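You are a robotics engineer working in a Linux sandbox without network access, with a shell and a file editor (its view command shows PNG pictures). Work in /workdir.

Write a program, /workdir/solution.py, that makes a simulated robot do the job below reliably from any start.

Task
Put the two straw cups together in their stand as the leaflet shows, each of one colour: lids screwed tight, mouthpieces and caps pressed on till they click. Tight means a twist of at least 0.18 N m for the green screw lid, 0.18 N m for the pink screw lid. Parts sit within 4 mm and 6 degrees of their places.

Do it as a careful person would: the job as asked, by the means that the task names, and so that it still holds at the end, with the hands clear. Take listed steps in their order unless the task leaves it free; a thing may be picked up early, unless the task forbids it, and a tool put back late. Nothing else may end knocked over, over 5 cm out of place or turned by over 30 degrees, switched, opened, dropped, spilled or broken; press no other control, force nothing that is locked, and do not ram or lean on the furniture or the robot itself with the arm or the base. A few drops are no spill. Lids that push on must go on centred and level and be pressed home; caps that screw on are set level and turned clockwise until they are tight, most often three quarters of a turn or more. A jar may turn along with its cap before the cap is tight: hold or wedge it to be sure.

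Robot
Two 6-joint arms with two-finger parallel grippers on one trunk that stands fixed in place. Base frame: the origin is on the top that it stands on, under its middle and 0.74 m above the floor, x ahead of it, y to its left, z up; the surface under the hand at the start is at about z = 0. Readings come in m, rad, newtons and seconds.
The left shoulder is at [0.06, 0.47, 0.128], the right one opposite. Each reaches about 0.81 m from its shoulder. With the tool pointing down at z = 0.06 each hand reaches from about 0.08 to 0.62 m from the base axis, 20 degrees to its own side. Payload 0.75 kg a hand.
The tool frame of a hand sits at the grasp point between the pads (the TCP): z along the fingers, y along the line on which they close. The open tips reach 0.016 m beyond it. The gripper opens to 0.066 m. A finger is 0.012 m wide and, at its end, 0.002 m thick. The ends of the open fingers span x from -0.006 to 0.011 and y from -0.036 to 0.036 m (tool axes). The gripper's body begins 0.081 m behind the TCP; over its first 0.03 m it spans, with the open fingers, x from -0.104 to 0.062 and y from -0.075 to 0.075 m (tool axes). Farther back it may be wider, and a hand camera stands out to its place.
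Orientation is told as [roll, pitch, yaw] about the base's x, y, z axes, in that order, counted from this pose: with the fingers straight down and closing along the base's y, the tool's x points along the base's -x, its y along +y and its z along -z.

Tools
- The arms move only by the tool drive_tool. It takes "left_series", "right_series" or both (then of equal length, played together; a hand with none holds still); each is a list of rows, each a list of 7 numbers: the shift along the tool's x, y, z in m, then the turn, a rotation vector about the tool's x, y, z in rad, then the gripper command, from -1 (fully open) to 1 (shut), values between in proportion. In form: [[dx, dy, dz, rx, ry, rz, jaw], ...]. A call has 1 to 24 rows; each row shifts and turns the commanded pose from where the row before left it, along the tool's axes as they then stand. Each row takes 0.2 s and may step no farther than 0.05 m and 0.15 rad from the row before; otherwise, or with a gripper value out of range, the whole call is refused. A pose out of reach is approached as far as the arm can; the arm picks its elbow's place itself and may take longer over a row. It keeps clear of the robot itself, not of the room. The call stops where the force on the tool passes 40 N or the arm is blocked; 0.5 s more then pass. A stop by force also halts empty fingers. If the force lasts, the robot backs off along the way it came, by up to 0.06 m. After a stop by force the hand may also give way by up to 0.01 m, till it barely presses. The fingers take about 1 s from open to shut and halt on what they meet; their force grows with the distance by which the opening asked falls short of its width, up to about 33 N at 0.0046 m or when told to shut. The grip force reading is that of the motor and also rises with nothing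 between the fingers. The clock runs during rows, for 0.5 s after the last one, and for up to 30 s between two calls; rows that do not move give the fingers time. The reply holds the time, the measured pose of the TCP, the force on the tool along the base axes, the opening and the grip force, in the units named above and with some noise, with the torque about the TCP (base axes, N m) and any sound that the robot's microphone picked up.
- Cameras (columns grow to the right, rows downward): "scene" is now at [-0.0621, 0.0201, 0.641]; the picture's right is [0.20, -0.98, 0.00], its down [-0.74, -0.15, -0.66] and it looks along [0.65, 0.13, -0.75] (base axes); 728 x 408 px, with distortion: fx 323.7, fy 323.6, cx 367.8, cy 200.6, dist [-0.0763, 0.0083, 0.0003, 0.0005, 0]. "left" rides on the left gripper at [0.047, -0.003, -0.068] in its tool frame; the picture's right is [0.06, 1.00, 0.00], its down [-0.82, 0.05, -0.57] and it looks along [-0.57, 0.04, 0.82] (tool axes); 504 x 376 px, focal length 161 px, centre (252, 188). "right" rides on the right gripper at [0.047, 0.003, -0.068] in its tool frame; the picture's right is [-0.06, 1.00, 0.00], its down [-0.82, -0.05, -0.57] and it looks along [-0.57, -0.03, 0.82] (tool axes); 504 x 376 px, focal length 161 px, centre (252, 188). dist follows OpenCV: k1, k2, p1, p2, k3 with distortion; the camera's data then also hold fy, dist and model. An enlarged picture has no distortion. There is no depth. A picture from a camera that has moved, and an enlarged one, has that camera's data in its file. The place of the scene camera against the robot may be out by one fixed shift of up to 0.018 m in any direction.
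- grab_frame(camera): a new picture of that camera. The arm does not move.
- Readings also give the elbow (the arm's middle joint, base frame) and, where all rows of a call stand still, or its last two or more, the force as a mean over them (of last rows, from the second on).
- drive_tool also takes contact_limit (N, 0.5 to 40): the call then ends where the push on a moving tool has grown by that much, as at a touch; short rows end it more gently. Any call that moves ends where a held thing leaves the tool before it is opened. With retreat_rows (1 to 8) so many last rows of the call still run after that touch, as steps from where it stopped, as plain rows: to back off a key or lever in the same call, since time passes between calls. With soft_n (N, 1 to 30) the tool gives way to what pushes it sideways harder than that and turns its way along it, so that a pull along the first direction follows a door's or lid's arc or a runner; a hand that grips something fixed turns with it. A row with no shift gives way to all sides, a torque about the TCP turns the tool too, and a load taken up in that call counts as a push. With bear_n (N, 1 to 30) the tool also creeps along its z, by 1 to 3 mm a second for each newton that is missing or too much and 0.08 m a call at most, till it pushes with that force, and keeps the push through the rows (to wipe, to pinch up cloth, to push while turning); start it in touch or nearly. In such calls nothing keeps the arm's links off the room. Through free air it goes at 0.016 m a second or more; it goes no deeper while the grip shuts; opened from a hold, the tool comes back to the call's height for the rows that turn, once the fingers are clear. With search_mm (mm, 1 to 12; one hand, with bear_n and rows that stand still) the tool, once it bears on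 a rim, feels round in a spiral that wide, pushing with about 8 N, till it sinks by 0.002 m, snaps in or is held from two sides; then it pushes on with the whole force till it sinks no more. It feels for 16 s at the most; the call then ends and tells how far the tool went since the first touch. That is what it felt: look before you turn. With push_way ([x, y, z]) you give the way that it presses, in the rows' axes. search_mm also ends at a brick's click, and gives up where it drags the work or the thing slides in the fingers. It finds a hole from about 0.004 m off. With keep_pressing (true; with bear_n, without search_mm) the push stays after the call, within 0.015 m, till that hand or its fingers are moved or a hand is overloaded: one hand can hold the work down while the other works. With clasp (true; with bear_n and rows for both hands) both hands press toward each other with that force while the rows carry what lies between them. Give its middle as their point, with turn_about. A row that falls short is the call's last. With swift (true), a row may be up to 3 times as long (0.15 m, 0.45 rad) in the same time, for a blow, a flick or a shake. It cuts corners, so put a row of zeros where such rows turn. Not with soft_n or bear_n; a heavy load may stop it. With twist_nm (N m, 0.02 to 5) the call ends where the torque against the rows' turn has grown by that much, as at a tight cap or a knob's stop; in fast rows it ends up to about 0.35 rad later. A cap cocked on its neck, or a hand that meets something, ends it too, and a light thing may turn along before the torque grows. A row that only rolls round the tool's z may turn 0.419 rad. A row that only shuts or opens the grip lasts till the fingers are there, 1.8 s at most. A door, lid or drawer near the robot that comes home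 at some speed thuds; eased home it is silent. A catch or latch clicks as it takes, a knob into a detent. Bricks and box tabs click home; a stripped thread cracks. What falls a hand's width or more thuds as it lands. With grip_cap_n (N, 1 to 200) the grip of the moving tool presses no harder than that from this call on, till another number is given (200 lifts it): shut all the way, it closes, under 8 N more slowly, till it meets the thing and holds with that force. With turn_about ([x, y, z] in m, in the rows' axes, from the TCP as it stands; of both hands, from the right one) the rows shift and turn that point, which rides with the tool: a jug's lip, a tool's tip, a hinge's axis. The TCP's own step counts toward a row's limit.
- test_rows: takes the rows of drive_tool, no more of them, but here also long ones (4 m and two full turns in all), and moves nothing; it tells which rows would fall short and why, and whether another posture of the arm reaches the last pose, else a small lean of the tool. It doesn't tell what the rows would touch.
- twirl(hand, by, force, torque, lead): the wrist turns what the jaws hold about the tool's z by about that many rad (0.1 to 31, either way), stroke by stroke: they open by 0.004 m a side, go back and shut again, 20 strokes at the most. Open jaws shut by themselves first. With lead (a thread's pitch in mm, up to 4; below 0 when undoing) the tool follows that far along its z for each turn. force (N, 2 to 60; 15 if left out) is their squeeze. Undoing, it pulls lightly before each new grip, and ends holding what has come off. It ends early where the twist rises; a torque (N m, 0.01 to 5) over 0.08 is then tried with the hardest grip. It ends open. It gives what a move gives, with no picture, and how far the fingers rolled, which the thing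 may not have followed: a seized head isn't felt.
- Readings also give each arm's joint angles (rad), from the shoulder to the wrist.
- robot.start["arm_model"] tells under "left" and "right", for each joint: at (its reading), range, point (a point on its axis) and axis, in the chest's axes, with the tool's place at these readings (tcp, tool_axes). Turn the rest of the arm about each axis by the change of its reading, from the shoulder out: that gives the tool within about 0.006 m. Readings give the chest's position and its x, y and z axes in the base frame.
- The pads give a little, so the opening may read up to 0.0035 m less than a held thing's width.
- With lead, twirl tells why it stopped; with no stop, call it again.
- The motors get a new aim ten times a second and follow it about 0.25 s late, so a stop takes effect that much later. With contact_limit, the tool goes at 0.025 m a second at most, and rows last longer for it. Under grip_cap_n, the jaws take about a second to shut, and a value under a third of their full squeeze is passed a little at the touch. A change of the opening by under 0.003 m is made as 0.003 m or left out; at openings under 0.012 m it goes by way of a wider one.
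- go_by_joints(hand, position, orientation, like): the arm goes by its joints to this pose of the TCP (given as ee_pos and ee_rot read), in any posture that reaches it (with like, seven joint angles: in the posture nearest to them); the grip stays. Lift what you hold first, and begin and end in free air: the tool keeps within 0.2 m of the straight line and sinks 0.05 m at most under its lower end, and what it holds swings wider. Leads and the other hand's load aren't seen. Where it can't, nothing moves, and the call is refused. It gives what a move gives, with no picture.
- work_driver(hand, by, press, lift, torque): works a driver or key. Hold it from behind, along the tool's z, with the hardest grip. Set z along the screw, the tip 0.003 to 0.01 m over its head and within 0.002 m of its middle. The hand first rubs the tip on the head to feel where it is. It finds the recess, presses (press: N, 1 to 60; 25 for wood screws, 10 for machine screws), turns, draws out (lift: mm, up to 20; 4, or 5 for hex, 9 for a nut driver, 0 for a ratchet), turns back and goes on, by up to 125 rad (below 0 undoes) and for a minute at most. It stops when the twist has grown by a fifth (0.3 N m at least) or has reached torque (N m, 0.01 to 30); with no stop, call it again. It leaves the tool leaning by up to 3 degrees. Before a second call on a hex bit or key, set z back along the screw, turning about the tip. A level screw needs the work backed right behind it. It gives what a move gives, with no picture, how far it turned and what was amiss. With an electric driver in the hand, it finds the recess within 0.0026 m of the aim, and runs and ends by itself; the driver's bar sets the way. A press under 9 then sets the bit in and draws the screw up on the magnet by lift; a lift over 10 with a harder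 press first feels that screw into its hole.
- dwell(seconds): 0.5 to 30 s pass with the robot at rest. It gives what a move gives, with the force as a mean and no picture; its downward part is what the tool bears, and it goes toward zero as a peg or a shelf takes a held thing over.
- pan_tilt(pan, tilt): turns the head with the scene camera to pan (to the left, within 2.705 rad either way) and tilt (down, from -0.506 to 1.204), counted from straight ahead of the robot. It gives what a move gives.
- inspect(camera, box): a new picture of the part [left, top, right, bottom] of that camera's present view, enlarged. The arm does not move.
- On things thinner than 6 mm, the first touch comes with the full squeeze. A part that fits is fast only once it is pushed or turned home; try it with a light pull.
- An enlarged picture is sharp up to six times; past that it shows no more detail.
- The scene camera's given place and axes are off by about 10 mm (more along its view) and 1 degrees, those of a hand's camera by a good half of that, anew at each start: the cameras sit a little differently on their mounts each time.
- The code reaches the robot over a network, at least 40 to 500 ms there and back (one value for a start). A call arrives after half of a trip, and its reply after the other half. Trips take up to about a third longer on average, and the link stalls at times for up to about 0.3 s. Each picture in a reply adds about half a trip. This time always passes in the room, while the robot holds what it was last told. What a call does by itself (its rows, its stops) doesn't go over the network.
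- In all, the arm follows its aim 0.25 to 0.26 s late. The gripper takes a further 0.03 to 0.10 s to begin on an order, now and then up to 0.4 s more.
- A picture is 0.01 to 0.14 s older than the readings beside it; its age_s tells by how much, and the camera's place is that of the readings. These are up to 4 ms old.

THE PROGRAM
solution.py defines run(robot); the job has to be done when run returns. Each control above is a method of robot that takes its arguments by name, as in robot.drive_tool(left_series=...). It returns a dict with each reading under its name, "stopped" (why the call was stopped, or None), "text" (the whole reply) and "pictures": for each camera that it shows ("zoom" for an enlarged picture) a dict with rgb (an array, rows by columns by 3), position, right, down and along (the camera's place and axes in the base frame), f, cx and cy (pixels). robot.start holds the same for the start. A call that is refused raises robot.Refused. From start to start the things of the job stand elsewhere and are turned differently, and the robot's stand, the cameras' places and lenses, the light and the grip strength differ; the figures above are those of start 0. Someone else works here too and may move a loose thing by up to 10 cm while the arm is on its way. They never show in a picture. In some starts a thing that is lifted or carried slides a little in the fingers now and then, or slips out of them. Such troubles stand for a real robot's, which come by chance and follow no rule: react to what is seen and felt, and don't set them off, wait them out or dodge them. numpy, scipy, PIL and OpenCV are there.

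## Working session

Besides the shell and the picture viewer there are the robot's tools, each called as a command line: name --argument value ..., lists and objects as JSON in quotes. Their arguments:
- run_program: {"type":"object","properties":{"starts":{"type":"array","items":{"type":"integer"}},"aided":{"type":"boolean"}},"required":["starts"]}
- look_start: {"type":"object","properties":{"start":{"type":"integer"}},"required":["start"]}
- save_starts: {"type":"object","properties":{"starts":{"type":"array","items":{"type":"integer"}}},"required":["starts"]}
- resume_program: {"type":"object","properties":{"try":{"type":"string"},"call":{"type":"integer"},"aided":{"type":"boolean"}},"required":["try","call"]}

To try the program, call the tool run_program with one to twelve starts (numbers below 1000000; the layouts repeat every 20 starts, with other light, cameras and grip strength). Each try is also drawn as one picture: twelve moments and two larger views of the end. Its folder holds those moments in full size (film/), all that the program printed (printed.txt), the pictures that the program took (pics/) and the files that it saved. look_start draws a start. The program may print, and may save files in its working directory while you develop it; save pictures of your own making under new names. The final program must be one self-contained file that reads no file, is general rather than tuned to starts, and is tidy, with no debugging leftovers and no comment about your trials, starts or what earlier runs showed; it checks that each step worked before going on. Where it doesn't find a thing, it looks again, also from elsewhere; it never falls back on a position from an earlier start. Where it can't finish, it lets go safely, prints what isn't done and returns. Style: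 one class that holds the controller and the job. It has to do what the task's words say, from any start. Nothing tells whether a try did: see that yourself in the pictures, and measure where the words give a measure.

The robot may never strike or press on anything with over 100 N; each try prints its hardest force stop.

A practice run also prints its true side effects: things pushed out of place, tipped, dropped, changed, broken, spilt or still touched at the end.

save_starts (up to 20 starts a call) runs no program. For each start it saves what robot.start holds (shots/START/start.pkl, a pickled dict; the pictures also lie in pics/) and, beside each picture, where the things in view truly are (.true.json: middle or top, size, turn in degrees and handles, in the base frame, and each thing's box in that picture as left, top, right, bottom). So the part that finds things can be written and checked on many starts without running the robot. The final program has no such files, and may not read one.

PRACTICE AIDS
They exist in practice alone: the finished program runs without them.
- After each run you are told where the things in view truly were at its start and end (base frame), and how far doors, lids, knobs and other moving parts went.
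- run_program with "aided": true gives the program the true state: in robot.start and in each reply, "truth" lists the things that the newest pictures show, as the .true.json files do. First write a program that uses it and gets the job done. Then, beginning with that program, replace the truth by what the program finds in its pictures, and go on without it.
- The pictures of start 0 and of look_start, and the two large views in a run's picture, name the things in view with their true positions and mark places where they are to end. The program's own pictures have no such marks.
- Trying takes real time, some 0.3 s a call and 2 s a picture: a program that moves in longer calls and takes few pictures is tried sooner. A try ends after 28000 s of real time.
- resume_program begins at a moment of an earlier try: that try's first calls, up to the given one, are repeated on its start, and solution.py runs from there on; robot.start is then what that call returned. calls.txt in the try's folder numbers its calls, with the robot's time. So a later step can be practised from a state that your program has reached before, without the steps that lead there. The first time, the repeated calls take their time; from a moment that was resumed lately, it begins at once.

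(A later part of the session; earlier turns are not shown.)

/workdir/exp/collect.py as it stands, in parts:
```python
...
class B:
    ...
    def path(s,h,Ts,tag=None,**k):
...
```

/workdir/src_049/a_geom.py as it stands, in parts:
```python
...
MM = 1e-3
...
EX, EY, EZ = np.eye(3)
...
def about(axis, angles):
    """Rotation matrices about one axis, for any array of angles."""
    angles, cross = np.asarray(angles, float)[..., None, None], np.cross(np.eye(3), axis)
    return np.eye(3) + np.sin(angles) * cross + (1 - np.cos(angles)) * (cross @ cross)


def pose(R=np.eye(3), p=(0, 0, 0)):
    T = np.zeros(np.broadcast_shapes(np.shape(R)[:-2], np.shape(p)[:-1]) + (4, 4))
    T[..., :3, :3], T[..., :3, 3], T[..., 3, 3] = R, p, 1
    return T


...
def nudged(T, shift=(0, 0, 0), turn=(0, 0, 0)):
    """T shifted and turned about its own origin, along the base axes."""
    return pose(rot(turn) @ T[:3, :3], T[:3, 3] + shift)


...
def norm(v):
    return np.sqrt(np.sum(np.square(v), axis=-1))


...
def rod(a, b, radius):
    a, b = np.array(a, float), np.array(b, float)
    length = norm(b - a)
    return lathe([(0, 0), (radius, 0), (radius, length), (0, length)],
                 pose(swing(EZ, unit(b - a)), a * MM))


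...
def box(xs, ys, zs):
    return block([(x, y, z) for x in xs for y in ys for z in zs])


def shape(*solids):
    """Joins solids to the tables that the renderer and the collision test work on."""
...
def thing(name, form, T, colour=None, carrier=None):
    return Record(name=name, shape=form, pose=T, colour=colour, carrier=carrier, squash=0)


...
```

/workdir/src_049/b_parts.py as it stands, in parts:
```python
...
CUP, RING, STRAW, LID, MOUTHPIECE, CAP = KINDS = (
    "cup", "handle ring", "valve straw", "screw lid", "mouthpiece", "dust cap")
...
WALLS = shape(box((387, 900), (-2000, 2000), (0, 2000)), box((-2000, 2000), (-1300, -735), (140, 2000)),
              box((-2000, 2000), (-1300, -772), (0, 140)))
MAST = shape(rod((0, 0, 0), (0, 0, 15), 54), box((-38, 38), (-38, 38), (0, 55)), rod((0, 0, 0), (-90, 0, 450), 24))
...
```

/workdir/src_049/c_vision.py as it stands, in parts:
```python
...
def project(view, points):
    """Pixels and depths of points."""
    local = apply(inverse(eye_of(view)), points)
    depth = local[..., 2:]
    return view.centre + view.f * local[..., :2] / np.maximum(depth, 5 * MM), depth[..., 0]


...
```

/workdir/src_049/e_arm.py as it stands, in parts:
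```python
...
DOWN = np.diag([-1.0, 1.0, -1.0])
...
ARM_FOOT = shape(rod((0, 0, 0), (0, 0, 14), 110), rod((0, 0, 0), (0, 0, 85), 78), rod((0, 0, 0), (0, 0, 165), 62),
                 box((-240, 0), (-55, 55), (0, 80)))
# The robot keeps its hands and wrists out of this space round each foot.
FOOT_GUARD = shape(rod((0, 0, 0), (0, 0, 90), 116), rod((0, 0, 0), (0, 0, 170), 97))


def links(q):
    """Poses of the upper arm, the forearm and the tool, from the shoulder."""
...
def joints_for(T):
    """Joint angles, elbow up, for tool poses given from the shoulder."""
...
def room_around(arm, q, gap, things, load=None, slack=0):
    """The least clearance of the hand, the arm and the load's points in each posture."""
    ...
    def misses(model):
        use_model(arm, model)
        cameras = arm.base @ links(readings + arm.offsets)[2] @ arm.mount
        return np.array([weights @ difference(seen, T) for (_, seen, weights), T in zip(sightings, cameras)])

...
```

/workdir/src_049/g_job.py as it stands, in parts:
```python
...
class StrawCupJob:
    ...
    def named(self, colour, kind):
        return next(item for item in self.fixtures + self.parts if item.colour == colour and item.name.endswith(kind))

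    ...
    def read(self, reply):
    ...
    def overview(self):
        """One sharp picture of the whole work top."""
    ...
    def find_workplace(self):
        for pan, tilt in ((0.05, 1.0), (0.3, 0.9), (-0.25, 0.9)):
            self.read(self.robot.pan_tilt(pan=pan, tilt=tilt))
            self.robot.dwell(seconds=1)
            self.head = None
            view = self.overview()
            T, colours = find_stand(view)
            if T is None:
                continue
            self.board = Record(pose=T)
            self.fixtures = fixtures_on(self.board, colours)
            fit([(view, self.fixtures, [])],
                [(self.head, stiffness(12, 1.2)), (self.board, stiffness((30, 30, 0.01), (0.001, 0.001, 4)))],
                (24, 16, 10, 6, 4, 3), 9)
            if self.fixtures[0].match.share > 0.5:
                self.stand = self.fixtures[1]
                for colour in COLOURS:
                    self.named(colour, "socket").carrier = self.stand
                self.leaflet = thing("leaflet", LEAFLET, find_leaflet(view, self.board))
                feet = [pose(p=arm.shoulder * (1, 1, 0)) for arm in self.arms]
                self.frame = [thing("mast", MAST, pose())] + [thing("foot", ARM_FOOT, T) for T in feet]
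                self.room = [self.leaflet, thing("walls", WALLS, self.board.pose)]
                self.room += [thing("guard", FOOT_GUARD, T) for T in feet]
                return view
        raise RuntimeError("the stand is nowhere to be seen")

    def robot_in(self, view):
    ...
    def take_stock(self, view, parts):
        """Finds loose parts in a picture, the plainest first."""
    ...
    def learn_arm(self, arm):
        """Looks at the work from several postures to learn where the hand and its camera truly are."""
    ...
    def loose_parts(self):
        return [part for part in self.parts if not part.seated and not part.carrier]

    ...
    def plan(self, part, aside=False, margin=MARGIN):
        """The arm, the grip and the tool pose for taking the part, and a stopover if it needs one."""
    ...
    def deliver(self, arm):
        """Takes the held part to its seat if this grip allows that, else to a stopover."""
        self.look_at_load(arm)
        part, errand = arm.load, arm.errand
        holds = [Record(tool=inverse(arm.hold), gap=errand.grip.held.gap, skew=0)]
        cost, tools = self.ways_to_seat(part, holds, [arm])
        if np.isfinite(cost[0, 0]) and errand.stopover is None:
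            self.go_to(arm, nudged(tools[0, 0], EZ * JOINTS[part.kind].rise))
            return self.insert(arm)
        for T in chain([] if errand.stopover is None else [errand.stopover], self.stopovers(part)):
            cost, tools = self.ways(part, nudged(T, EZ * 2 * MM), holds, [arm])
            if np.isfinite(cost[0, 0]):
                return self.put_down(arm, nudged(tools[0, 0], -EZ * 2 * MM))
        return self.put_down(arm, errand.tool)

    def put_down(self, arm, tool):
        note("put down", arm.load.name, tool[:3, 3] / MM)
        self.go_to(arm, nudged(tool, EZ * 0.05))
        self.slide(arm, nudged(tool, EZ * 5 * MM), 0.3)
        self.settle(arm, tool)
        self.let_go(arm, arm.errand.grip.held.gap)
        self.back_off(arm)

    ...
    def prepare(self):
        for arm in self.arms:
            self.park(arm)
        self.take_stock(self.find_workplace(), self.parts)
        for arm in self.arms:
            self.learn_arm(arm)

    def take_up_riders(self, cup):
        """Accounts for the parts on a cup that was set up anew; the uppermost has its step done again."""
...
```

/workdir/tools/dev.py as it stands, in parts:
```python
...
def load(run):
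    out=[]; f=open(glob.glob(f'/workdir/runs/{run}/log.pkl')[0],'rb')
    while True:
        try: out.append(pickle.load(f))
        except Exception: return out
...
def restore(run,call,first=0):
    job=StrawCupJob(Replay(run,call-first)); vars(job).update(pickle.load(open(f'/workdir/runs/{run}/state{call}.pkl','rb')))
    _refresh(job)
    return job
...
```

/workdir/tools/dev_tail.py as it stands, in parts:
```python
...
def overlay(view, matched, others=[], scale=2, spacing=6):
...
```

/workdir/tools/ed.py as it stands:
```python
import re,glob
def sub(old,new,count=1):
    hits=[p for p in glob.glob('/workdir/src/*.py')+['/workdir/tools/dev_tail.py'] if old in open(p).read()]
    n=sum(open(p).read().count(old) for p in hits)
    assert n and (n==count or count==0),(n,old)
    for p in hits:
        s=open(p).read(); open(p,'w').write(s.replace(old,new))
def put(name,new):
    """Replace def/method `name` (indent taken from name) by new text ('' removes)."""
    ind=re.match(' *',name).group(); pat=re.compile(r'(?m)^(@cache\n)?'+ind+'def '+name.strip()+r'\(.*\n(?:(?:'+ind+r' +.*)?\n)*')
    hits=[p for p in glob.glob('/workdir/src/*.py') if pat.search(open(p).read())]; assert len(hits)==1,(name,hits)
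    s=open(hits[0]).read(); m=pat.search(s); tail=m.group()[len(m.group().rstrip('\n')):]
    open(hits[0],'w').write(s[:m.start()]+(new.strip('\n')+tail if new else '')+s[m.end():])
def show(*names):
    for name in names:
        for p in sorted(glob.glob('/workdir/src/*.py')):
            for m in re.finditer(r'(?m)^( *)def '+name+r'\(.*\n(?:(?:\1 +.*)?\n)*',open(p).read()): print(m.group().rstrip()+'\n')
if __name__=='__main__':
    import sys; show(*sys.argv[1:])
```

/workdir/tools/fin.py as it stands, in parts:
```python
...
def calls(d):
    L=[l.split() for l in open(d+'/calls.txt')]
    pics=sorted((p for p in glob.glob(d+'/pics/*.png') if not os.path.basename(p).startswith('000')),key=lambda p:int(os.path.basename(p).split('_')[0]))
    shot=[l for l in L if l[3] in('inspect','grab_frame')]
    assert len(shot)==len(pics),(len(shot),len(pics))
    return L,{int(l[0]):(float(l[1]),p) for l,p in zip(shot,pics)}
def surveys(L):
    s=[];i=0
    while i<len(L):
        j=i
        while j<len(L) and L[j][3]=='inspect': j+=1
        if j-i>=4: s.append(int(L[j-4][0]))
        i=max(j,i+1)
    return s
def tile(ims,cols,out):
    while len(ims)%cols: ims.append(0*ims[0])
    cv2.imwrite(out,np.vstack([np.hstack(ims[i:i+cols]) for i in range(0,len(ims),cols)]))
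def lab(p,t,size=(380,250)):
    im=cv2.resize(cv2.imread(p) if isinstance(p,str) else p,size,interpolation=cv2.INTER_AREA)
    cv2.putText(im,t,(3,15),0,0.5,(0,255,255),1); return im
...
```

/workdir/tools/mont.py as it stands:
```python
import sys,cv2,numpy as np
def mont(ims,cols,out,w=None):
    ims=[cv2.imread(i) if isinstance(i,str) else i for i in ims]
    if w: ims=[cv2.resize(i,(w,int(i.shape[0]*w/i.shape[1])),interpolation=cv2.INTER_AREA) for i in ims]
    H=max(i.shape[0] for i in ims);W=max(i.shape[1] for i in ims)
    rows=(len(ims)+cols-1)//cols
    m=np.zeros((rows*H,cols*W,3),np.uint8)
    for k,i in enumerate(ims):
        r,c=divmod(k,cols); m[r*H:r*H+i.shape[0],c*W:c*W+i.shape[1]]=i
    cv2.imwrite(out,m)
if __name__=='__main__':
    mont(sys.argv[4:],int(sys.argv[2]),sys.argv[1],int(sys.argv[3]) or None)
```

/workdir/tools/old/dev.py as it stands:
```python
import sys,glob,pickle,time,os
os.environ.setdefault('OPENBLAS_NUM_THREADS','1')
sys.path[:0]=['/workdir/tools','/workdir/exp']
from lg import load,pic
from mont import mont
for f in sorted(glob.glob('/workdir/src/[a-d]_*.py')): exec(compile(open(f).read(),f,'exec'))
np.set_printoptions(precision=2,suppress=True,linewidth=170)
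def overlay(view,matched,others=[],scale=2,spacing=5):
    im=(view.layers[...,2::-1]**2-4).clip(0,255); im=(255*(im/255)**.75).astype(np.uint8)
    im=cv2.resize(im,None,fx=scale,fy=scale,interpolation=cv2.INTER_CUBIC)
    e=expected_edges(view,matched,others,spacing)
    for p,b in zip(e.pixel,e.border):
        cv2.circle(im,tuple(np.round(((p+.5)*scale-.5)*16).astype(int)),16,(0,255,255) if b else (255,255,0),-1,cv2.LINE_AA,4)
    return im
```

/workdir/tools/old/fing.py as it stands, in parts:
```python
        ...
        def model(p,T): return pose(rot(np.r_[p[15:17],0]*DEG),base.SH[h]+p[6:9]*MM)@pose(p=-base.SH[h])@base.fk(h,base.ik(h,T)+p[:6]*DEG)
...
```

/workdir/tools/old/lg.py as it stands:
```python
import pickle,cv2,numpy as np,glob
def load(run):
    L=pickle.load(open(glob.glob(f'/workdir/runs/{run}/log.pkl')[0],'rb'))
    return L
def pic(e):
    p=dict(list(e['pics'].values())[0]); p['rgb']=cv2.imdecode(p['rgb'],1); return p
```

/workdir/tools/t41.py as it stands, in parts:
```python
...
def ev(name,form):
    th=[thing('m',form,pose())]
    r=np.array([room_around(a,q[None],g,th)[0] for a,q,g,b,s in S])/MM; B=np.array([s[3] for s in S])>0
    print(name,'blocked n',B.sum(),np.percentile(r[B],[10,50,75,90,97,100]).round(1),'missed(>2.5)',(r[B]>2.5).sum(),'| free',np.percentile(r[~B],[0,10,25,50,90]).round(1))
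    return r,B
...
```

```bash
cd /workdir/tools; cat > t42.py <<'E'
from t41 import *
a=Record(base=pose(p=(0.0598,-0.47,0.128)))
X=[]
for p,(ro,pi,ya) in (([0.0901,0.0041,0.0618],[-0.014,-0.454,1.286]),([0.0933,0.0202,0.0435],[0.011,-0.3,1.283])):
    T=pose(about(EZ,ya)@about(EY,pi)@about(EX,ro)@DOWN,np.array(p)-a.base[:3,3]); X.append(joints_for(T))
def x(form): return (room_around(a,np.array(X),0.023,[thing('m',form,pose())])/MM).round(1)
print(x(MAST))
for r1,h1 in ((54,64),(56,66)):
  for r2 in (24,30,34,38):
    f=shape(rod((0,0,0),(0,0,h1),r1),rod((0,0,0),(-90,0,450),r2)); ev(f'{r1},{h1},{r2}',f); print('   ',x(f))
for r2 in (18,22,26):
    f=shape(rod((0,0,0),(0,0,64),54),rod((0,0,0),(0,0,150),r2),rod((0,0,0),(-90,0,450),24)); ev(f'upright {r2}',f); print('   ',x(f))
    f=shape(rod((0, 0, 0), (0, 0, 15), 54),box((-40,40),(-40,40),(0,64)),rod((0,0,0),(0,0,150),r2),rod((0,0,0),(-90,0,450),24)); ev(f'box upright {r2}',f); print('   ',x(f))
E
python3 t42.py; grep -h " model" ../runs/049_start318/notes.txt | sed 's/  */ /g' | cut -c1-120
```

```text
[4.1 5.5]
54,64,24 blocked n 141 [-14.4  -9.1  -5.6   0.4   3.9  17. ] missed(>2.5) 7 | free [-14.8 -10.3  -7.4  -2.8   8. ]
    [4.1 1.7]
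54,64,30 blocked n 141 [-16.8 -11.9  -7.7  -4.2   0.6  11. ] missed(>2.5) 4 | free [-19.7 -15.2 -11.1  -5.8   3.9]
    [-1.9 -0.5]
54,64,34 blocked n 141 [-20.8 -13.5  -9.3  -6.3   0.1   7. ] missed(>2.5) 1 | free [-23.7 -19.2 -14.6  -8.2   1.1]
    [-5.9 -4.5]
54,64,38 blocked n 141 [-24.8 -15.1 -10.9  -7.4  -3.5   3. ] missed(>2.5) 1 | free [-27.7 -23.2 -18.6 -11.1   0.4]
    [-9.9 -8.5]
56,66,24 blocked n 141 [-16.2 -10.5  -6.6  -1.5   3.4  17. ] missed(>2.5) 5 | free [-16.8 -11.7  -8.1  -3.9   7.3]
    [ 3.6 -0.9]
56,66,30 blocked n 141 [-17.4 -12.9  -9.4  -5.    0.2  11. ] missed(>2.5) 4 | free [-19.7 -15.5 -11.7  -6.7   3.6]
    [-1.9 -0.9]
56,66,34 blocked n 141 [-20.8 -15.2 -11.   -7.2  -1.5   7. ] missed(>2.5) 1 | free [-23.7 -19.2 -15.   -9.2   0.2]
    [-5.9 -4.5]
56,66,38 blocked n 141 [-24.8 -16.1 -12.1  -8.5  -3.6   3. ] missed(>2.5) 1 | free [-27.7 -23.2 -18.6 -11.5  -1.4]
    [-9.9 -8.5]
upright 18 blocked n 141 [-16.9 -11.3  -8.2  -5.3   0.5   7.4] missed(>2.5) 3 | free [-19.4 -12.3  -9.4  -5.4   3.5]
    [-14.  -11.9]
box upright 18 blocked n 141 [-16.9  -9.6  -4.6  -0.4   3.5   7.4] missed(>2.5) 7 | free [-19.4 -12.2  -8.3  -4.4   7.6]
    [-14.  -11.9]
upright 22 blocked n 141 [-19.4 -12.8  -8.8  -6.1  -0.1   7.1] missed(>2.5) 2 | free [-21.1 -13.4 -10.3  -6.4   2.1]
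    [-16.3 -15.9]
box upright 22 blocked n 141 [-19.4 -10.9  -5.7  -1.3   2.8   7.1] missed(>2.5) 6 | free [-21.1 -13.5 -10.1  -5.5   7.1]
    [-16.3 -15.9]
upright 26 blocked n 141 [-21.4 -13.8  -9.8  -6.5  -0.8   5.4] missed(>2.5) 1 | free [-25.1 -15.1 -12.   -7.    1.8]
    [-20.3 -19.9]
box upright 26 blocked n 141 [-21.4 -11.9  -6.8  -1.4   1.7   6.9] missed(>2.5) 4 | free [-25.1 -15.1 -11.9  -6.4   6. ]
    [-20.3 -19.9]
[27 o1] model [20.45 -8.13 1.04 0.04 -0.02 0. 5.1 1. -8.52 1.03 0.45 0.07 1.52 -0.03 -0.14 -2.53 2.97 1.57] [3.53 1.56 1
[49 o1] model [ 32.51 -11.16 0.23 -0.05 0.12 0. 0.86 2.58 -2.2 -0.03 0.11 0.16 1.22 0.06 -0.02 -1.15 2.36 3.29] [3.38 3.
```

```bash
cd /workdir; cd tools; python3 - <<'E'
from fin import *
d='/workdir/runs/051_start416'; L,P=calls(d); s=surveys(L); print(s)
ims=[]
ref=None
for n in s:
    im=cv2.imread(P[n][1]); j=json.load(open(P[n][1][:-3]+'json'))
    X=np.array([0.31-0.0454,0.05+0.06,0.019])-j['position']
    u=j['cx']+j['f']*(X@j['right'])/(X@j['along']); v=j['cy']+j['f']*(X@j['down'])/(X@j['along'])
    ims.append(lab(cv2.getRectSubPix(im,(152,100),(u,v-10)),f'#{n} {P[n][0]:.0f}s'))
tile(ims[2:],4,'/workdir/pics/x1.png')
E
```

```text
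[5, 51, 102, 160, 209, 264, 307, 347, 481, 655, 721, 816, 891, 968]
```

View /workdir/runs/051_start416/film.png

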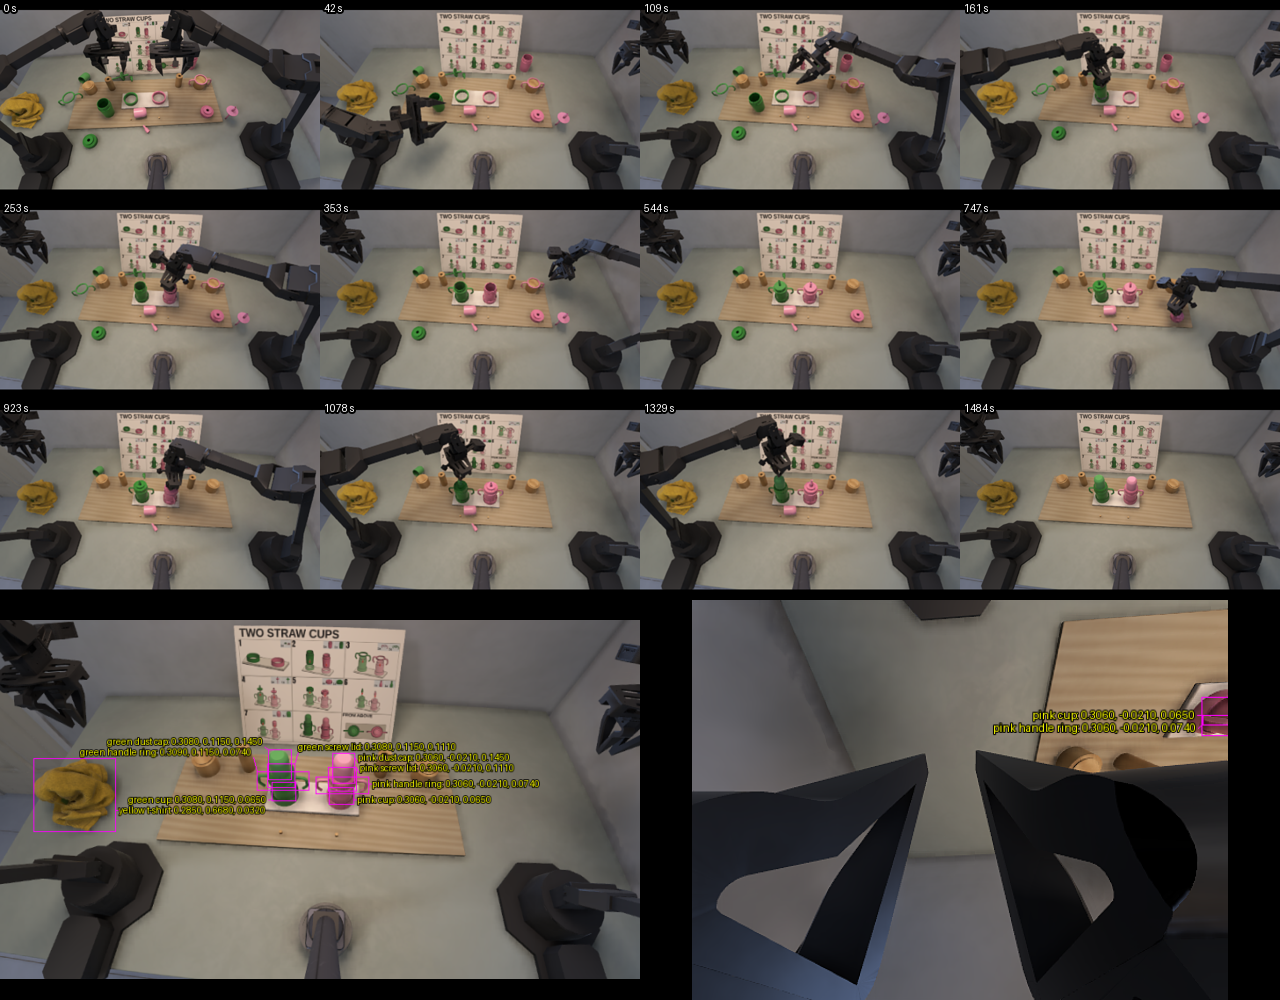

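View /workdir/pics/x1.png

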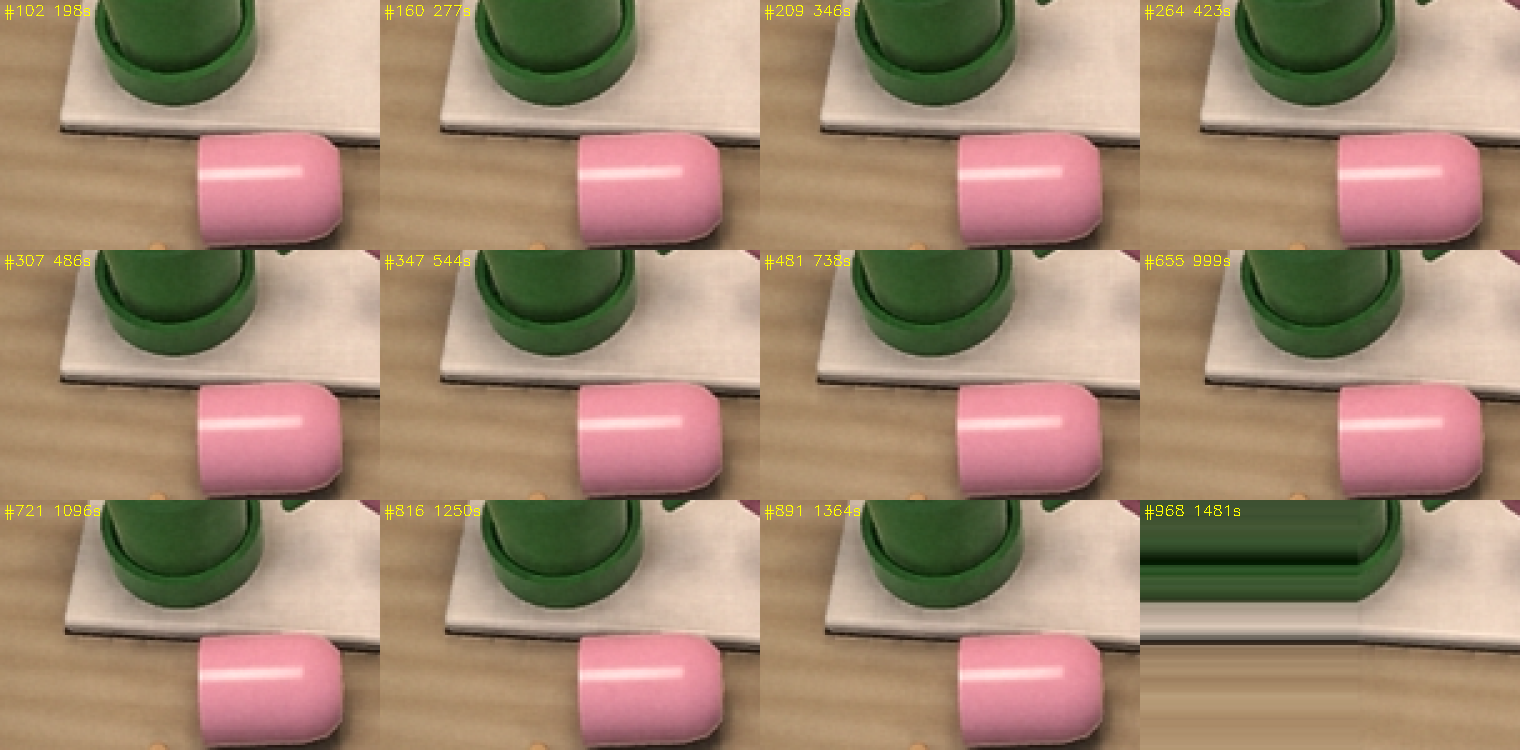

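```bash
cd /workdir; grep -n "self.room\|self.frame\|misses" src/g_job.py | cut -c1-150; grep -h " model" runs/049_*/notes.txt runs/039_*/notes.txt | sed 's/  */ /g; s/.*model \[ *//' | awk '{printf "%s %s (%s) | ", $1,$2,$13; if (NR%2==0) print ""}'
```

```text
18:                             tries=0, misses=[], ghosts=[], setback="not begun")
22:        self.fixtures, self.room, self.frame = [], [], []
42:        return without(floors + self.room + self.frame + self.fixtures[1:] + self.located()
319:                self.frame = [thing("mast", MAST, pose())] + [thing("foot", ARM_FOOT, T) for T in feet]
320:                self.room = [self.leaflet, thing("walls", WALLS, self.board.pose)]
321:                self.room += [thing("guard", FOOT_GUARD, T) for T in feet]
326:        return self.frame + [item for arm in self.arms
460:        space = clearance(spots + EZ * 0.01, 0, without(self.frame + self.fixtures[1:] + self.located(), part), 0.1)
473:        taking += [1.5 * part.misses.count(grip.width) for grip in grips]
545:                part.misses.append(grip.width)
550:        part.misses.append(grip.width)
556:        part.misses.pop()
15.21 -0.87 (-0.97) | 11.09 -0.34 (-1.31) | 
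0.49 -5.06 (0.23) | -10.05 -9.59 (-1.18) | 
-21.16 3.73 (0.4) | -2.46 1.99 (0.37) | 
10.91 -2.35 (-0.12) | 7.34 -3.57 (-0.33) | 
18.72 -12.95 (-2.47) | -3.05 -4.67 (-0.65) | 
5.29 0.17 (-0.46) | -3.51 -0.37 (-0.99) | 
31.89 -7.85 (-0.15) | 6.96 -9.31 (-1.22) | 
23.49 -7.29 (-0.) | 0.45 -6.6 (0.09) | 
20.45 -8.13 (1.52) | 32.51 -11.16 (1.22) | 
-9.79 -11.31 (-0.27) | -3.69 -9.51 (0.72) | 
12.94 1.55 (-0.35) | 20.13 1.16 (-0.57) | 
1.53 -5.28 (0.4) | -6.56 -9.74 (-1.09) | 
-6.76 1.12 (-0.12) | 1.82 0.36 (-0.33) | 
7.3 4.84 (0.78) | 18.84 3.65 (0.6) | 
42.44 3.12 (-2.35) | 25.61 10.16 (-0.17) | 
-2.14 -4.77 (0.3) | 0.6 -5.03 (-0.34) | 
5.49 -0.06 (2.02) | 16.93 -1.59 (1.02) | 
16.36 -0.04 (0.05) | -5.92 0.34 (0.11) | 
4.03 -4.81 (0.97) | 6.18 -7.24 (0.6) | 
-0.63 -14.76 (-1.2) | -10.12 -12.5 (-0.25) | 
```

```bash
cd /workdir/tools; python3 - <<'E'
from ed import *
sub('''                feet = [pose(p=arm.shoulder * (1, 1, 0)) for arm in self.arms]
                self.frame = [thing("mast", MAST, pose())] + [thing("foot", ARM_FOOT, T) for T in feet]
                self.room = [self.leaflet, thing("walls", WALLS, self.board.pose)]
                self.room += [thing("guard", FOOT_GUARD, T) for T in feet]
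                return view
        raise RuntimeError("the stand is nowhere to be seen")
''','''                self.furnish()
                return view
        raise RuntimeError("the stand is nowhere to be seen")

    def furnish(self):
        """Sets up the fixed obstacles; the robot's own stand where the arms' models put them."""
        feet = [pose(p=arm.stand[:3, 3] * (1, 1, 0)) for arm in self.arms]
        middle = pose(p=np.mean([arm.model[:3] for arm in self.arms], 0) * (1, 1, 0))
        self.frame = [thing("mast", MAST, middle)] + [thing("foot", ARM_FOOT, T) for T in feet]
        self.room = [thing("guard", MAST_GUARD, middle)] + [thing("guard", FOOT_GUARD, T) for T in feet]
        self.room += [self.leaflet, thing("walls", WALLS, self.board.pose)]
''')
sub('''            self.learn_arm(arm)
''','''            self.learn_arm(arm)
        self.furnish()
''')
sub('''# The robot keeps its hands and wrists out of this space round each foot.
FOOT_GUARD = shape(rod((0, 0, 0), (0, 0, 90), 116), rod((0, 0, 0), (0, 0, 170), 97))
''','''# The robot keeps its hands and wrists out of these spaces round each foot and round its mast.
FOOT_GUARD = shape(rod((0, 0, 0), (0, 0, 90), 116), rod((0, 0, 0), (0, 0, 170), 97))
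MAST_GUARD = shape(rod((0, 0, 0), (0, 0, 66), 56), rod((0, 0, 0), (0, 0, 150), 26))
''')
sub('''tries=0, misses=[], ghosts=[], setback''','''tries=0, misses=[], dead_ends=[], ghosts=[], setback''')
sub('''        taking += [1.5 * part.misses.count(grip.width) for grip in grips]
''','''        taking += [1.5 * part.misses.count(grip.width) for grip in grips]
        taking += sum(3 * (norm((tools - tool) @ (0, 0, -0.1, 1)) < 0.03) for tool in part.dead_ends)
''')
sub('''                part.misses.append(grip.width)
                raise RuntimeError(f"something is in the way''','''                part.dead_ends.append(errand.tool)
                raise RuntimeError(f"something is in the way''')
sub('''                return self.put_down(arm, nudged(tools[0, 0], -EZ * 2 * MM))
''','''                part.misses = []
                return self.put_down(arm, nudged(tools[0, 0], -EZ * 2 * MM))
''')
E
cat dev.py | head -90; cat plan.py t11.py
```

```text
import sys,glob,pickle,time,os,json
os.environ.setdefault('OPENBLAS_NUM_THREADS','1')
sys.path[:0]=['/workdir/tools']
from mont import mont
for f in sorted(glob.glob('/workdir/src/[a-z]_*.py'))+['/workdir/tools/dev_tail.py']: exec(compile(open(f).read(),f,'exec'))
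U=np.repeat([MM,DEG],3)
def load(run):
    out=[]; f=open(glob.glob(f'/workdir/runs/{run}/log.pkl')[0],'rb')
    while True:
        try: out.append(pickle.load(f))
        except Exception: return out
def dec(r): return {**r,'pictures':{c:{**p,'rgb':cv2.imdecode(p['rgb'],1)} for c,p in r['pictures'].items()}}
class Replay:
    """Plays a log back; skips ahead to the next call of the asked name."""
    Refused=KeyError
    def __init__(s,run,at=0): s.L=load(run); s.start=dec(s.L[0][2]); s.i=at
    def __getattr__(s,name):
        def call(**k):
            s.i+=1
            while s.L[s.i][0]!=name: s.i+=1
            _D.calls=s.i; return dec(s.L[s.i][2])
        return call
def restore(run,call,first=0):
    job=StrawCupJob(Replay(run,call-first)); vars(job).update(pickle.load(open(f'/workdir/runs/{run}/state{call}.pkl','rb')))
    _refresh(job)
    return job
class Fake:
    """Ideal arms without pictures."""
    Refused=KeyError
    def __init__(s,start):
        s.start=start; s.r=dict(start); s.n=0
    def drive_tool(s,**k):
        from scipy.spatial.transform import Rotation as Ro
        for h in SIDES:
            rows=k.get(h+'_series')
            if not rows: continue
            assert len(rows)<=24
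            T=pose(Ro.from_euler('xyz',s.r[h+'_ee_rot']).as_matrix()@DOWN,s.r[h+'_ee_pos'])
            for r in rows:
                assert norm(r[:3])<=.05 and norm(r[3:6])<=.15,r
                T=T@pose(rot(r[3:6]),r[:3])
            s.n+=len(rows)*.2+.7
            s.r={**s.r,h+'_ee_pos':T[:3,3],h+'_ee_rot':Ro.from_matrix(T[:3,:3]@DOWN).as_euler('xyz'),h+'_finger_gap':.033*(1-r[6]),'stopped':None}
        return s.r
def layout(n):
    d,im,v=pickle.load(open(f'/workdir/shots/L{n}.pkl','rb')); j=StrawCupJob.__new__(StrawCupJob); vars(j).update(d); return j,im,v
def measures(run,want=lambda call,name:True):
    """Yields (call, job, args) of each logged measure()."""
    L=load(run); f=open(f'/workdir/runs/{run}/measures.pkl','rb'); forms={**_forms(),'WALL':WALLS}
    first=int(open(f'/workdir/runs/{run}/notes.txt').read().split()[0][1:]); first=first if first>45 else 0
    class Un(pickle.Unpickler):
        def persistent_load(s,k): return forms[k] if isinstance(k,str) else k
    while True:
        try: call,name=pickle.load(f); d,*args=Un(f).load()
        except EOFError: return
        if not want(call,name): continue
        for v in args[1]:
            n,k,r=L[call-first+v.layers]; v.layers=view_of(dec(r)['pictures']['zoom' if n=='inspect' else k['camera']],None).layers
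        j=StrawCupJob.__new__(StrawCupJob); vars(j).update(d); yield call,j,args
from dev import *
import dev
for n in map(int,sys.argv[1:]):
    j,im,v=layout(n); out=[]; t=time.time()
    dev.note=lambda tag,*a: tag=='plan' and out.append(f'{a[1][0]}{a[2]:.1f}'+(f'/{a[7]:.0f}/{a[8]:.0f}'+('S%.0f'%a[9][2] if a[9] else '')+(f'[{a[10]:.0f},{a[11]:.0f},{a[12]} t{a[4]:.1f}]' if a[3]>=1 else ''))*bool(a[2]>1))
    for p in j.parts:
        try: j.plan(p)
        except RuntimeError as e: out.append('NONE '+p.name)
        p.pose=j.seat_of(p); p.pose[2,3]-=JOINTS[p.kind].travel; p.done=True
    print(n,*out,round(time.time()-t),flush=True)
from dev import *
import dev
from collections import Counter
if sys.argv[1]=='0':
    for k in KINDS: print(k,len(grips_for(k)),dict(Counter((round(g.width/MM),round(g.cost,1)) for g in grips_for(k) if not g.skew and g.gap>=g.held.gap)))
rng=np.random.default_rng(int(sys.argv[1])); res=[]
for it in range(110):
    n=rng.integers(10); j,im,v=layout(n); k=rng.integers(12)
    for p in j.parts[:k]: p.pose=j.seat_of(p); p.pose[2,3]-=JOINTS[p.kind].travel; p.done=True
    p=j.parts[k]; m=middle_of(p); R=[T for T in resting_poses(p.kind) if abs(tilt_of(T)-min(tilt_of(p.pose),1.6))<.4 and not(p.kind==STRAW and tilt_of(T)<.1)]
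    if not R: continue
    for _ in range(100):
        a=rng.uniform(0,7); s=m*(1,1,0)+rng.uniform(.03,.1)*np.array([np.cos(a),np.sin(a),0])
        T=nudged(R[rng.integers(len(R))],s+EZ*9*MM*np.all(np.abs(apply(inverse(j.board.pose),s)[:2])<(.135,.36)))
        if clearance(apply(T,p.shape.skin),0,without(j.fixtures+j.frame+j.room+j.located(),p)).min()>-1e-3: break
    p.pose=T; out=[]
    dev.note=lambda tag,*a: tag=='plan' and out.append((a[2],bool(a[9])))
    try: j.plan(p); res.append(out[0])
    except RuntimeError: print('NONE',n,p.name,(s/MM).round(),((s-j.board.pose[:3,3])/MM).round(),T[:3,2].round(1)); continue
    if out[0][0]>9: print('HIGH',n,p.name,out,(s/MM).round())
print(len(res),np.percentile([r[0] for r in res],[50,80,95]),sum(r[1] for r in res))
```

```bash
cd /workdir; diff -r src_049 src | head -70; cd tools; sed -n 1,60p dev_tail.py; ls ../runs/049_start318/state*
```

```text
diff -r src_049/e_arm.py src/e_arm.py
23c23
< # The robot keeps its hands and wrists out of this space round each foot.
---
> # The robot keeps its hands and wrists out of these spaces round each foot and round its mast.
24a25
> MAST_GUARD = shape(rod((0, 0, 0), (0, 0, 66), 56), rod((0, 0, 0), (0, 0, 150), 26))
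diff -r src_049/g_job.py src/g_job.py
18c18
<                              tries=0, misses=[], ghosts=[], setback="not begun")
---
>                              tries=0, misses=[], dead_ends=[], ghosts=[], setback="not begun")
318,321c318
<                 feet = [pose(p=arm.shoulder * (1, 1, 0)) for arm in self.arms]
<                 self.frame = [thing("mast", MAST, pose())] + [thing("foot", ARM_FOOT, T) for T in feet]
<                 self.room = [self.leaflet, thing("walls", WALLS, self.board.pose)]
<                 self.room += [thing("guard", FOOT_GUARD, T) for T in feet]
---
>                 self.furnish()
324a322,329
>     def furnish(self):
>         """Sets up the fixed obstacles; the robot's own stand where the arms' models put them."""
>         feet = [pose(p=arm.stand[:3, 3] * (1, 1, 0)) for arm in self.arms]
>         middle = pose(p=np.mean([arm.model[:3] for arm in self.arms], 0) * (1, 1, 0))
>         self.frame = [thing("mast", MAST, middle)] + [thing("foot", ARM_FOOT, T) for T in feet]
>         self.room = [thing("guard", MAST_GUARD, middle)] + [thing("guard", FOOT_GUARD, T) for T in feet]
>         self.room += [self.leaflet, thing("walls", WALLS, self.board.pose)]
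> 
473a479
>         taking += sum(3 * (norm((tools - tool) @ (0, 0, -0.1, 1)) < 0.03) for tool in part.dead_ends)
545c551
<                 part.misses.append(grip.width)
---
>                 part.dead_ends.append(errand.tool)
579a586
>                 part.misses = []
792a800
>         self.furnish()


# ============================================================================ development wrapper
import os as _os, pickle as _pickle, time as _time, traceback as _traceback
np.set_printoptions(precision=2, suppress=True, linewidth=200)
cv2.setNumThreads(1)
_D = Record(log=None, text=None, calls=0, shots=0, time=0, job=None)


def _fmt(a):
    if isinstance(a, (float, np.floating)): return f"{a:.2f}"
    if isinstance(a, (list, tuple)): return "(" + " ".join(map(_fmt, a)) + ")"
    return str(a)


def overlay(view, matched, others=[], scale=2, spacing=6):
    im = (view.layers[..., 2::-1] ** 2 - 4).clip(0, 255); im = (255 * (im / 255) ** .75).astype(np.uint8)
    im = cv2.resize(im, None, fx=scale, fy=scale, interpolation=cv2.INTER_CUBIC)
    e = expected_edges(view, matched, others, spacing)
    for p, b in zip(e.pixel, e.border):
        cv2.circle(im, tuple(np.round(((p + .5) * scale - .5) * 16).astype(int)), 14, (0, 255, 255) if b else (255, 255, 0), -1, cv2.LINE_AA, 4)
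    return im


def note(tag, *args):
    if args and hasattr(args[0], "layers"):
        _D.shots += 1
        if _D.text: cv2.imwrite(f"o{_D.shots:03d}_{tag}.jpg", overlay(*args, scale=1 if args[0].size[0] > 600 else 1.5), [1, 85])
        args = (f"o{_D.shots:03d}",)
        return
    print(f"[{_D.calls} o{_D.shots}]", tag, *map(_fmt, args), file=_D.text, flush=True)


def checkpoint(job):
    if _D.text:
        _pickle.dump({k: v for k, v in vars(job).items() if k != "robot"}, open(f"state{_D.calls}.pkl", "wb"))
    note("checkpoint", _D.time)


def _forms():
    return {**{k: v for k, v in globals().items() if isinstance(v, Record) and hasattr(v, "cones")}, **SHAPES}


class _Pack(_pickle.Pickler):
    def persistent_id(self, x):
        return self.names.get(id(x))


def _dump_measure(job, arm, views, *rest):
    pack = _Pack(_D.measures)
    pack.names = {id(v): k for k, v in _forms().items()}
    pack.names.update({id(v.layers): k - len(views) + 1 for k, v in enumerate(views)})
    _pickle.dump((_D.calls, rest[0].name), _D.measures)
    pack.dump(({k: v for k, v in vars(job).items() if k not in ("robot", "reply")}, arm, views, *rest))
    _D.measures.flush()
    return _measure(job, arm, views, *rest)


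_measure = StrawCupJob.measure

../runs/049_start318/state102.pkl
../runs/049_start318/state157.pkl
../runs/049_start318/state211.pkl
../runs/049_start318/state260.pkl
../runs/049_start318/state281.pkl
../runs/049_start318/state304.pkl
../runs/049_start318/state343.pkl
../runs/049_start318/state377.pkl
../runs/049_start318/state392.pkl
../runs/049_start318/state438.pkl
../runs/049_start318/state494.pkl
../runs/049_start318/state51.pkl
../runs/049_start318/state568.pkl
../runs/049_start318/state620.pkl
../runs/049_start318/state690.pkl
../runs/049_start318/state741.pkl
../runs/049_start318/state761.pkl
../runs/049_start318/state818.pkl
../runs/049_start318/state840.pkl
../runs/049_start318/state885.pkl
../runs/049_start318/state913.pkl
../runs/049_start318/state957.pkl
```

```bash
cd /workdir/tools; sed -n 60,85p dev_tail.py; cat > t43.py <<'E'
from dev import *
ims=[]
for run in ('049_start318','039_start214'):
    st=min(int(os.path.basename(p)[5:-4]) for p in glob.glob(f'/workdir/runs/{run}/state*.pkl'))
    j=restore(run,st); v=j.overview()
    a=overlay(v,j.frame,[],1,3); j.furnish(); b=overlay(v,j.frame,[],1,3)
    h=a.shape[0]; ims+=[cv2.resize(x[h//2:],(1200,330)) for x in (a,b)]
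cv2.imwrite('/workdir/pics/x1.png',np.vstack(ims))
for st in (343,377):
    j=restore('049_start318',st); j.furnish()
    for p in j.parts: p.dead_ends=[]
    j.take_stock(j.overview(),j.loose_parts())
    for a in j.arms:
        a.q=joints_for(pose(DOWN,(0.22,0,0.16))); a.base=a.stand; a.pose=a.base@links(a.q)[2]
    p=j.named('pink',STRAW)
    for k in range(3):
        e=j.plan(p); p.dead_ends.append(e.tool)
E
python3 t43.py | sed 's/  */ /g'
```

```text
def _refresh(job):
    fresh = StrawCupJob(job.robot)
    for part, new in zip(job.parts + job.arms, fresh.parts + fresh.arms):
        for k, v in vars(new).items(): vars(part).setdefault(k, v)
    for part in job.parts: part.shape = SHAPES[part.kind]
    job.room[1].shape = WALLS
    job.room[2:] = [thing('guard', FOOT_GUARD, f.pose) for f in job.frame[1:]]
    for k, v in vars(fresh).items(): vars(job).setdefault(k, v)


class _Logged:
    def __init__(self, robot, start):
        self._robot, self.start, self.Refused = robot, start, robot.Refused
        self._keep("start", {}, start)

    def _keep(self, name, args, reply):
        r = dict(reply)
        r["pictures"] = {c: {**p, "rgb": cv2.imencode(".png", p["rgb"])[1]} for c, p in reply["pictures"].items()}
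        _pickle.dump((name, args, r), _D.log); _D.log.flush()

    def __getattr__(self, name):
        def call(**args):
            reply = getattr(self._robot, name)(**args)
            _D.calls += 1; _D.time = reply.get("time", _D.time)
[349 o1] plan pink valve straw left 6.09 1.60 2.39 inf tilt 37.60 100.00 (STOPOVER [0.12 0.18 0. ] 75.00) 7.00 20.00 0
[349 o1] plan pink valve straw left 6.43 1.60 2.58 inf tilt 51.32 110.00 (STOPOVER [0.12 0.18 0. ] 75.00) 7.00 20.00 0
[349 o1] plan pink valve straw right 5.48 1.60 1.62 inf tilt 11.90 70.00 (STOPOVER [0.08 0.16 0. ] 75.00) 7.00 20.00 0
[383 o1] found pink valve straw [131.04 42.6 18.84] 74.62 True 0.94 0.01 1.00
[383 o2] plan pink valve straw right 0.63 0.00 0.13 0.50 tilt 31.16 60.00 10.00 23.00 0
[383 o2] plan pink valve straw right 0.93 0.00 0.02 0.91 tilt 11.14 80.00 10.00 23.00 0
[383 o2] plan pink valve straw right 1.22 0.00 0.99 0.23 tilt 53.02 40.00 10.00 23.00 0
```

View /workdir/pics/x1.png

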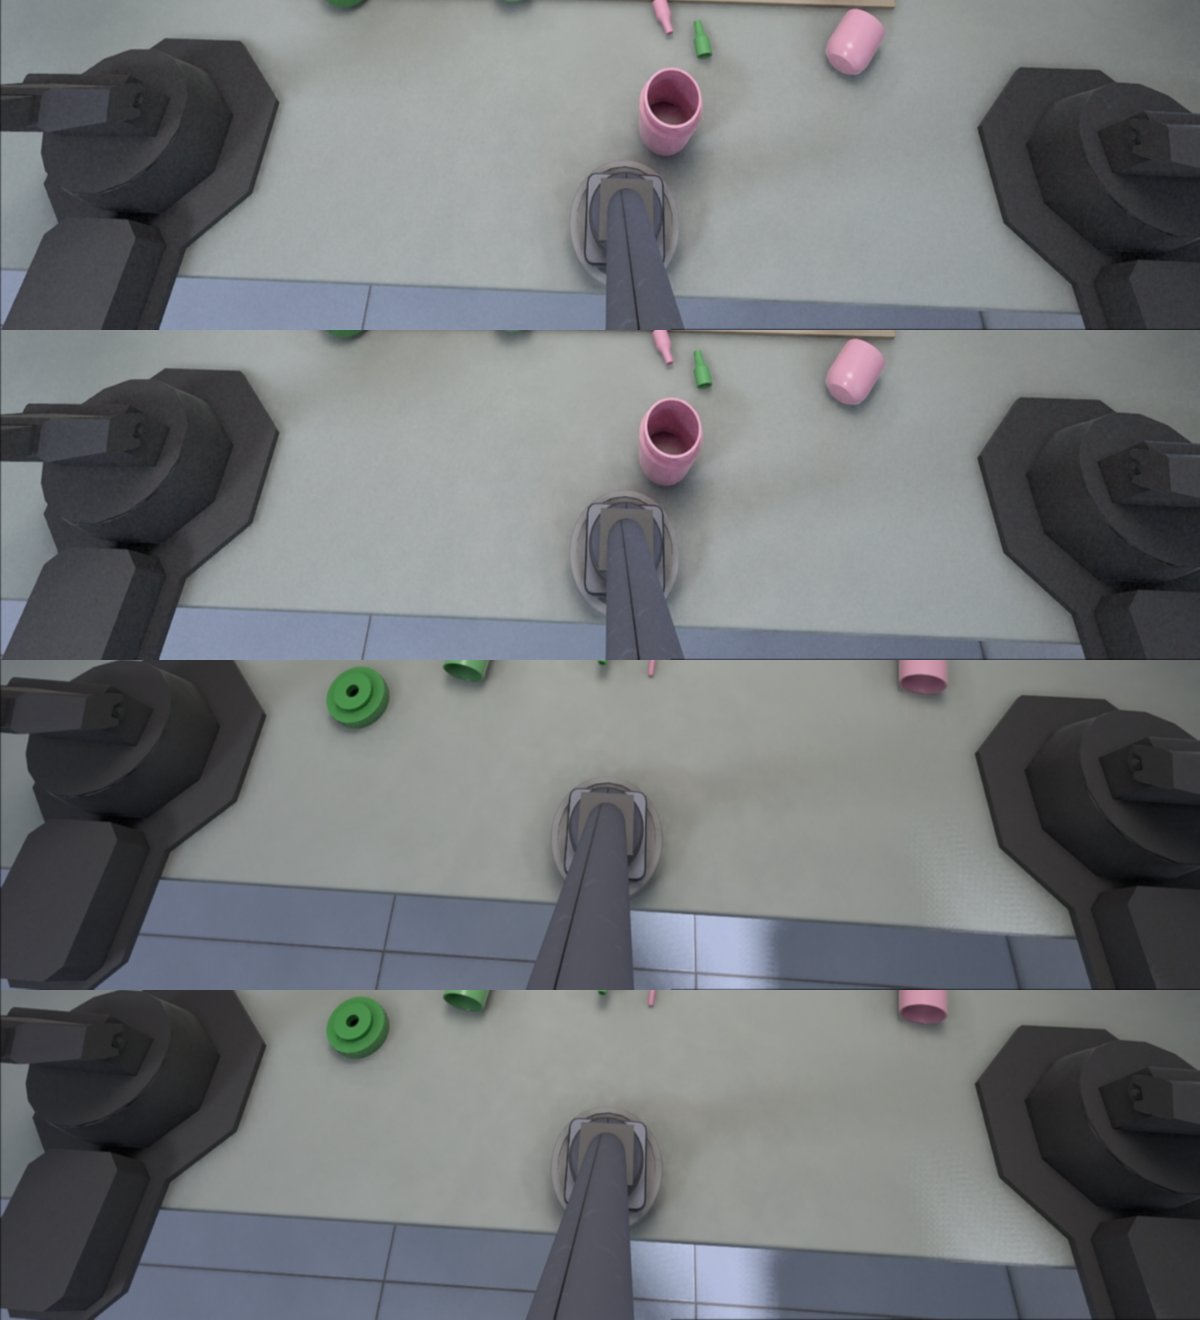

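```bash
cd /workdir/tools; python3 - <<'E'
s=open('dev_tail.py').read()
s=s.replace("""    job.room[1].shape = WALLS
    job.room[2:] = [thing('guard', FOOT_GUARD, f.pose) for f in job.frame[1:]]
""","    job.furnish()\n")
open('dev_tail.py','w').write(s)
E
cat > t43.py <<'E'
from dev import *
ims=[]
for run in ('049_start318','039_start214','049_start312'):
    st=min(int(os.path.basename(p)[5:-4]) for p in glob.glob(f'/workdir/runs/{run}/state*.pkl'))
    j=restore(run,st); v=j.overview(); im=overlay(v,j.fixtures,[],1,3)
    c=about(EZ,np.linspace(0,6.3,90))[:,:,0]
    for f,old,r in zip(j.frame,((0,0,0),(.06,.47,0),(.06,-.47,0)),(.054,.11,.11)):
        for p,col in ((old,(0,0,255)),(f.pose[:3,3],(0,255,0))):
            for u in project(v,c*r+p+EZ*.014)[0]: cv2.circle(im,tuple(int(x) for x in u),1,col,-1)
    h=im.shape[0]; ims+=[cv2.resize(im[h//2:],(1200,330))]
cv2.imwrite('/workdir/pics/x1.png',np.vstack(ims))
E
python3 t43.py
```

```text
(no output)
```

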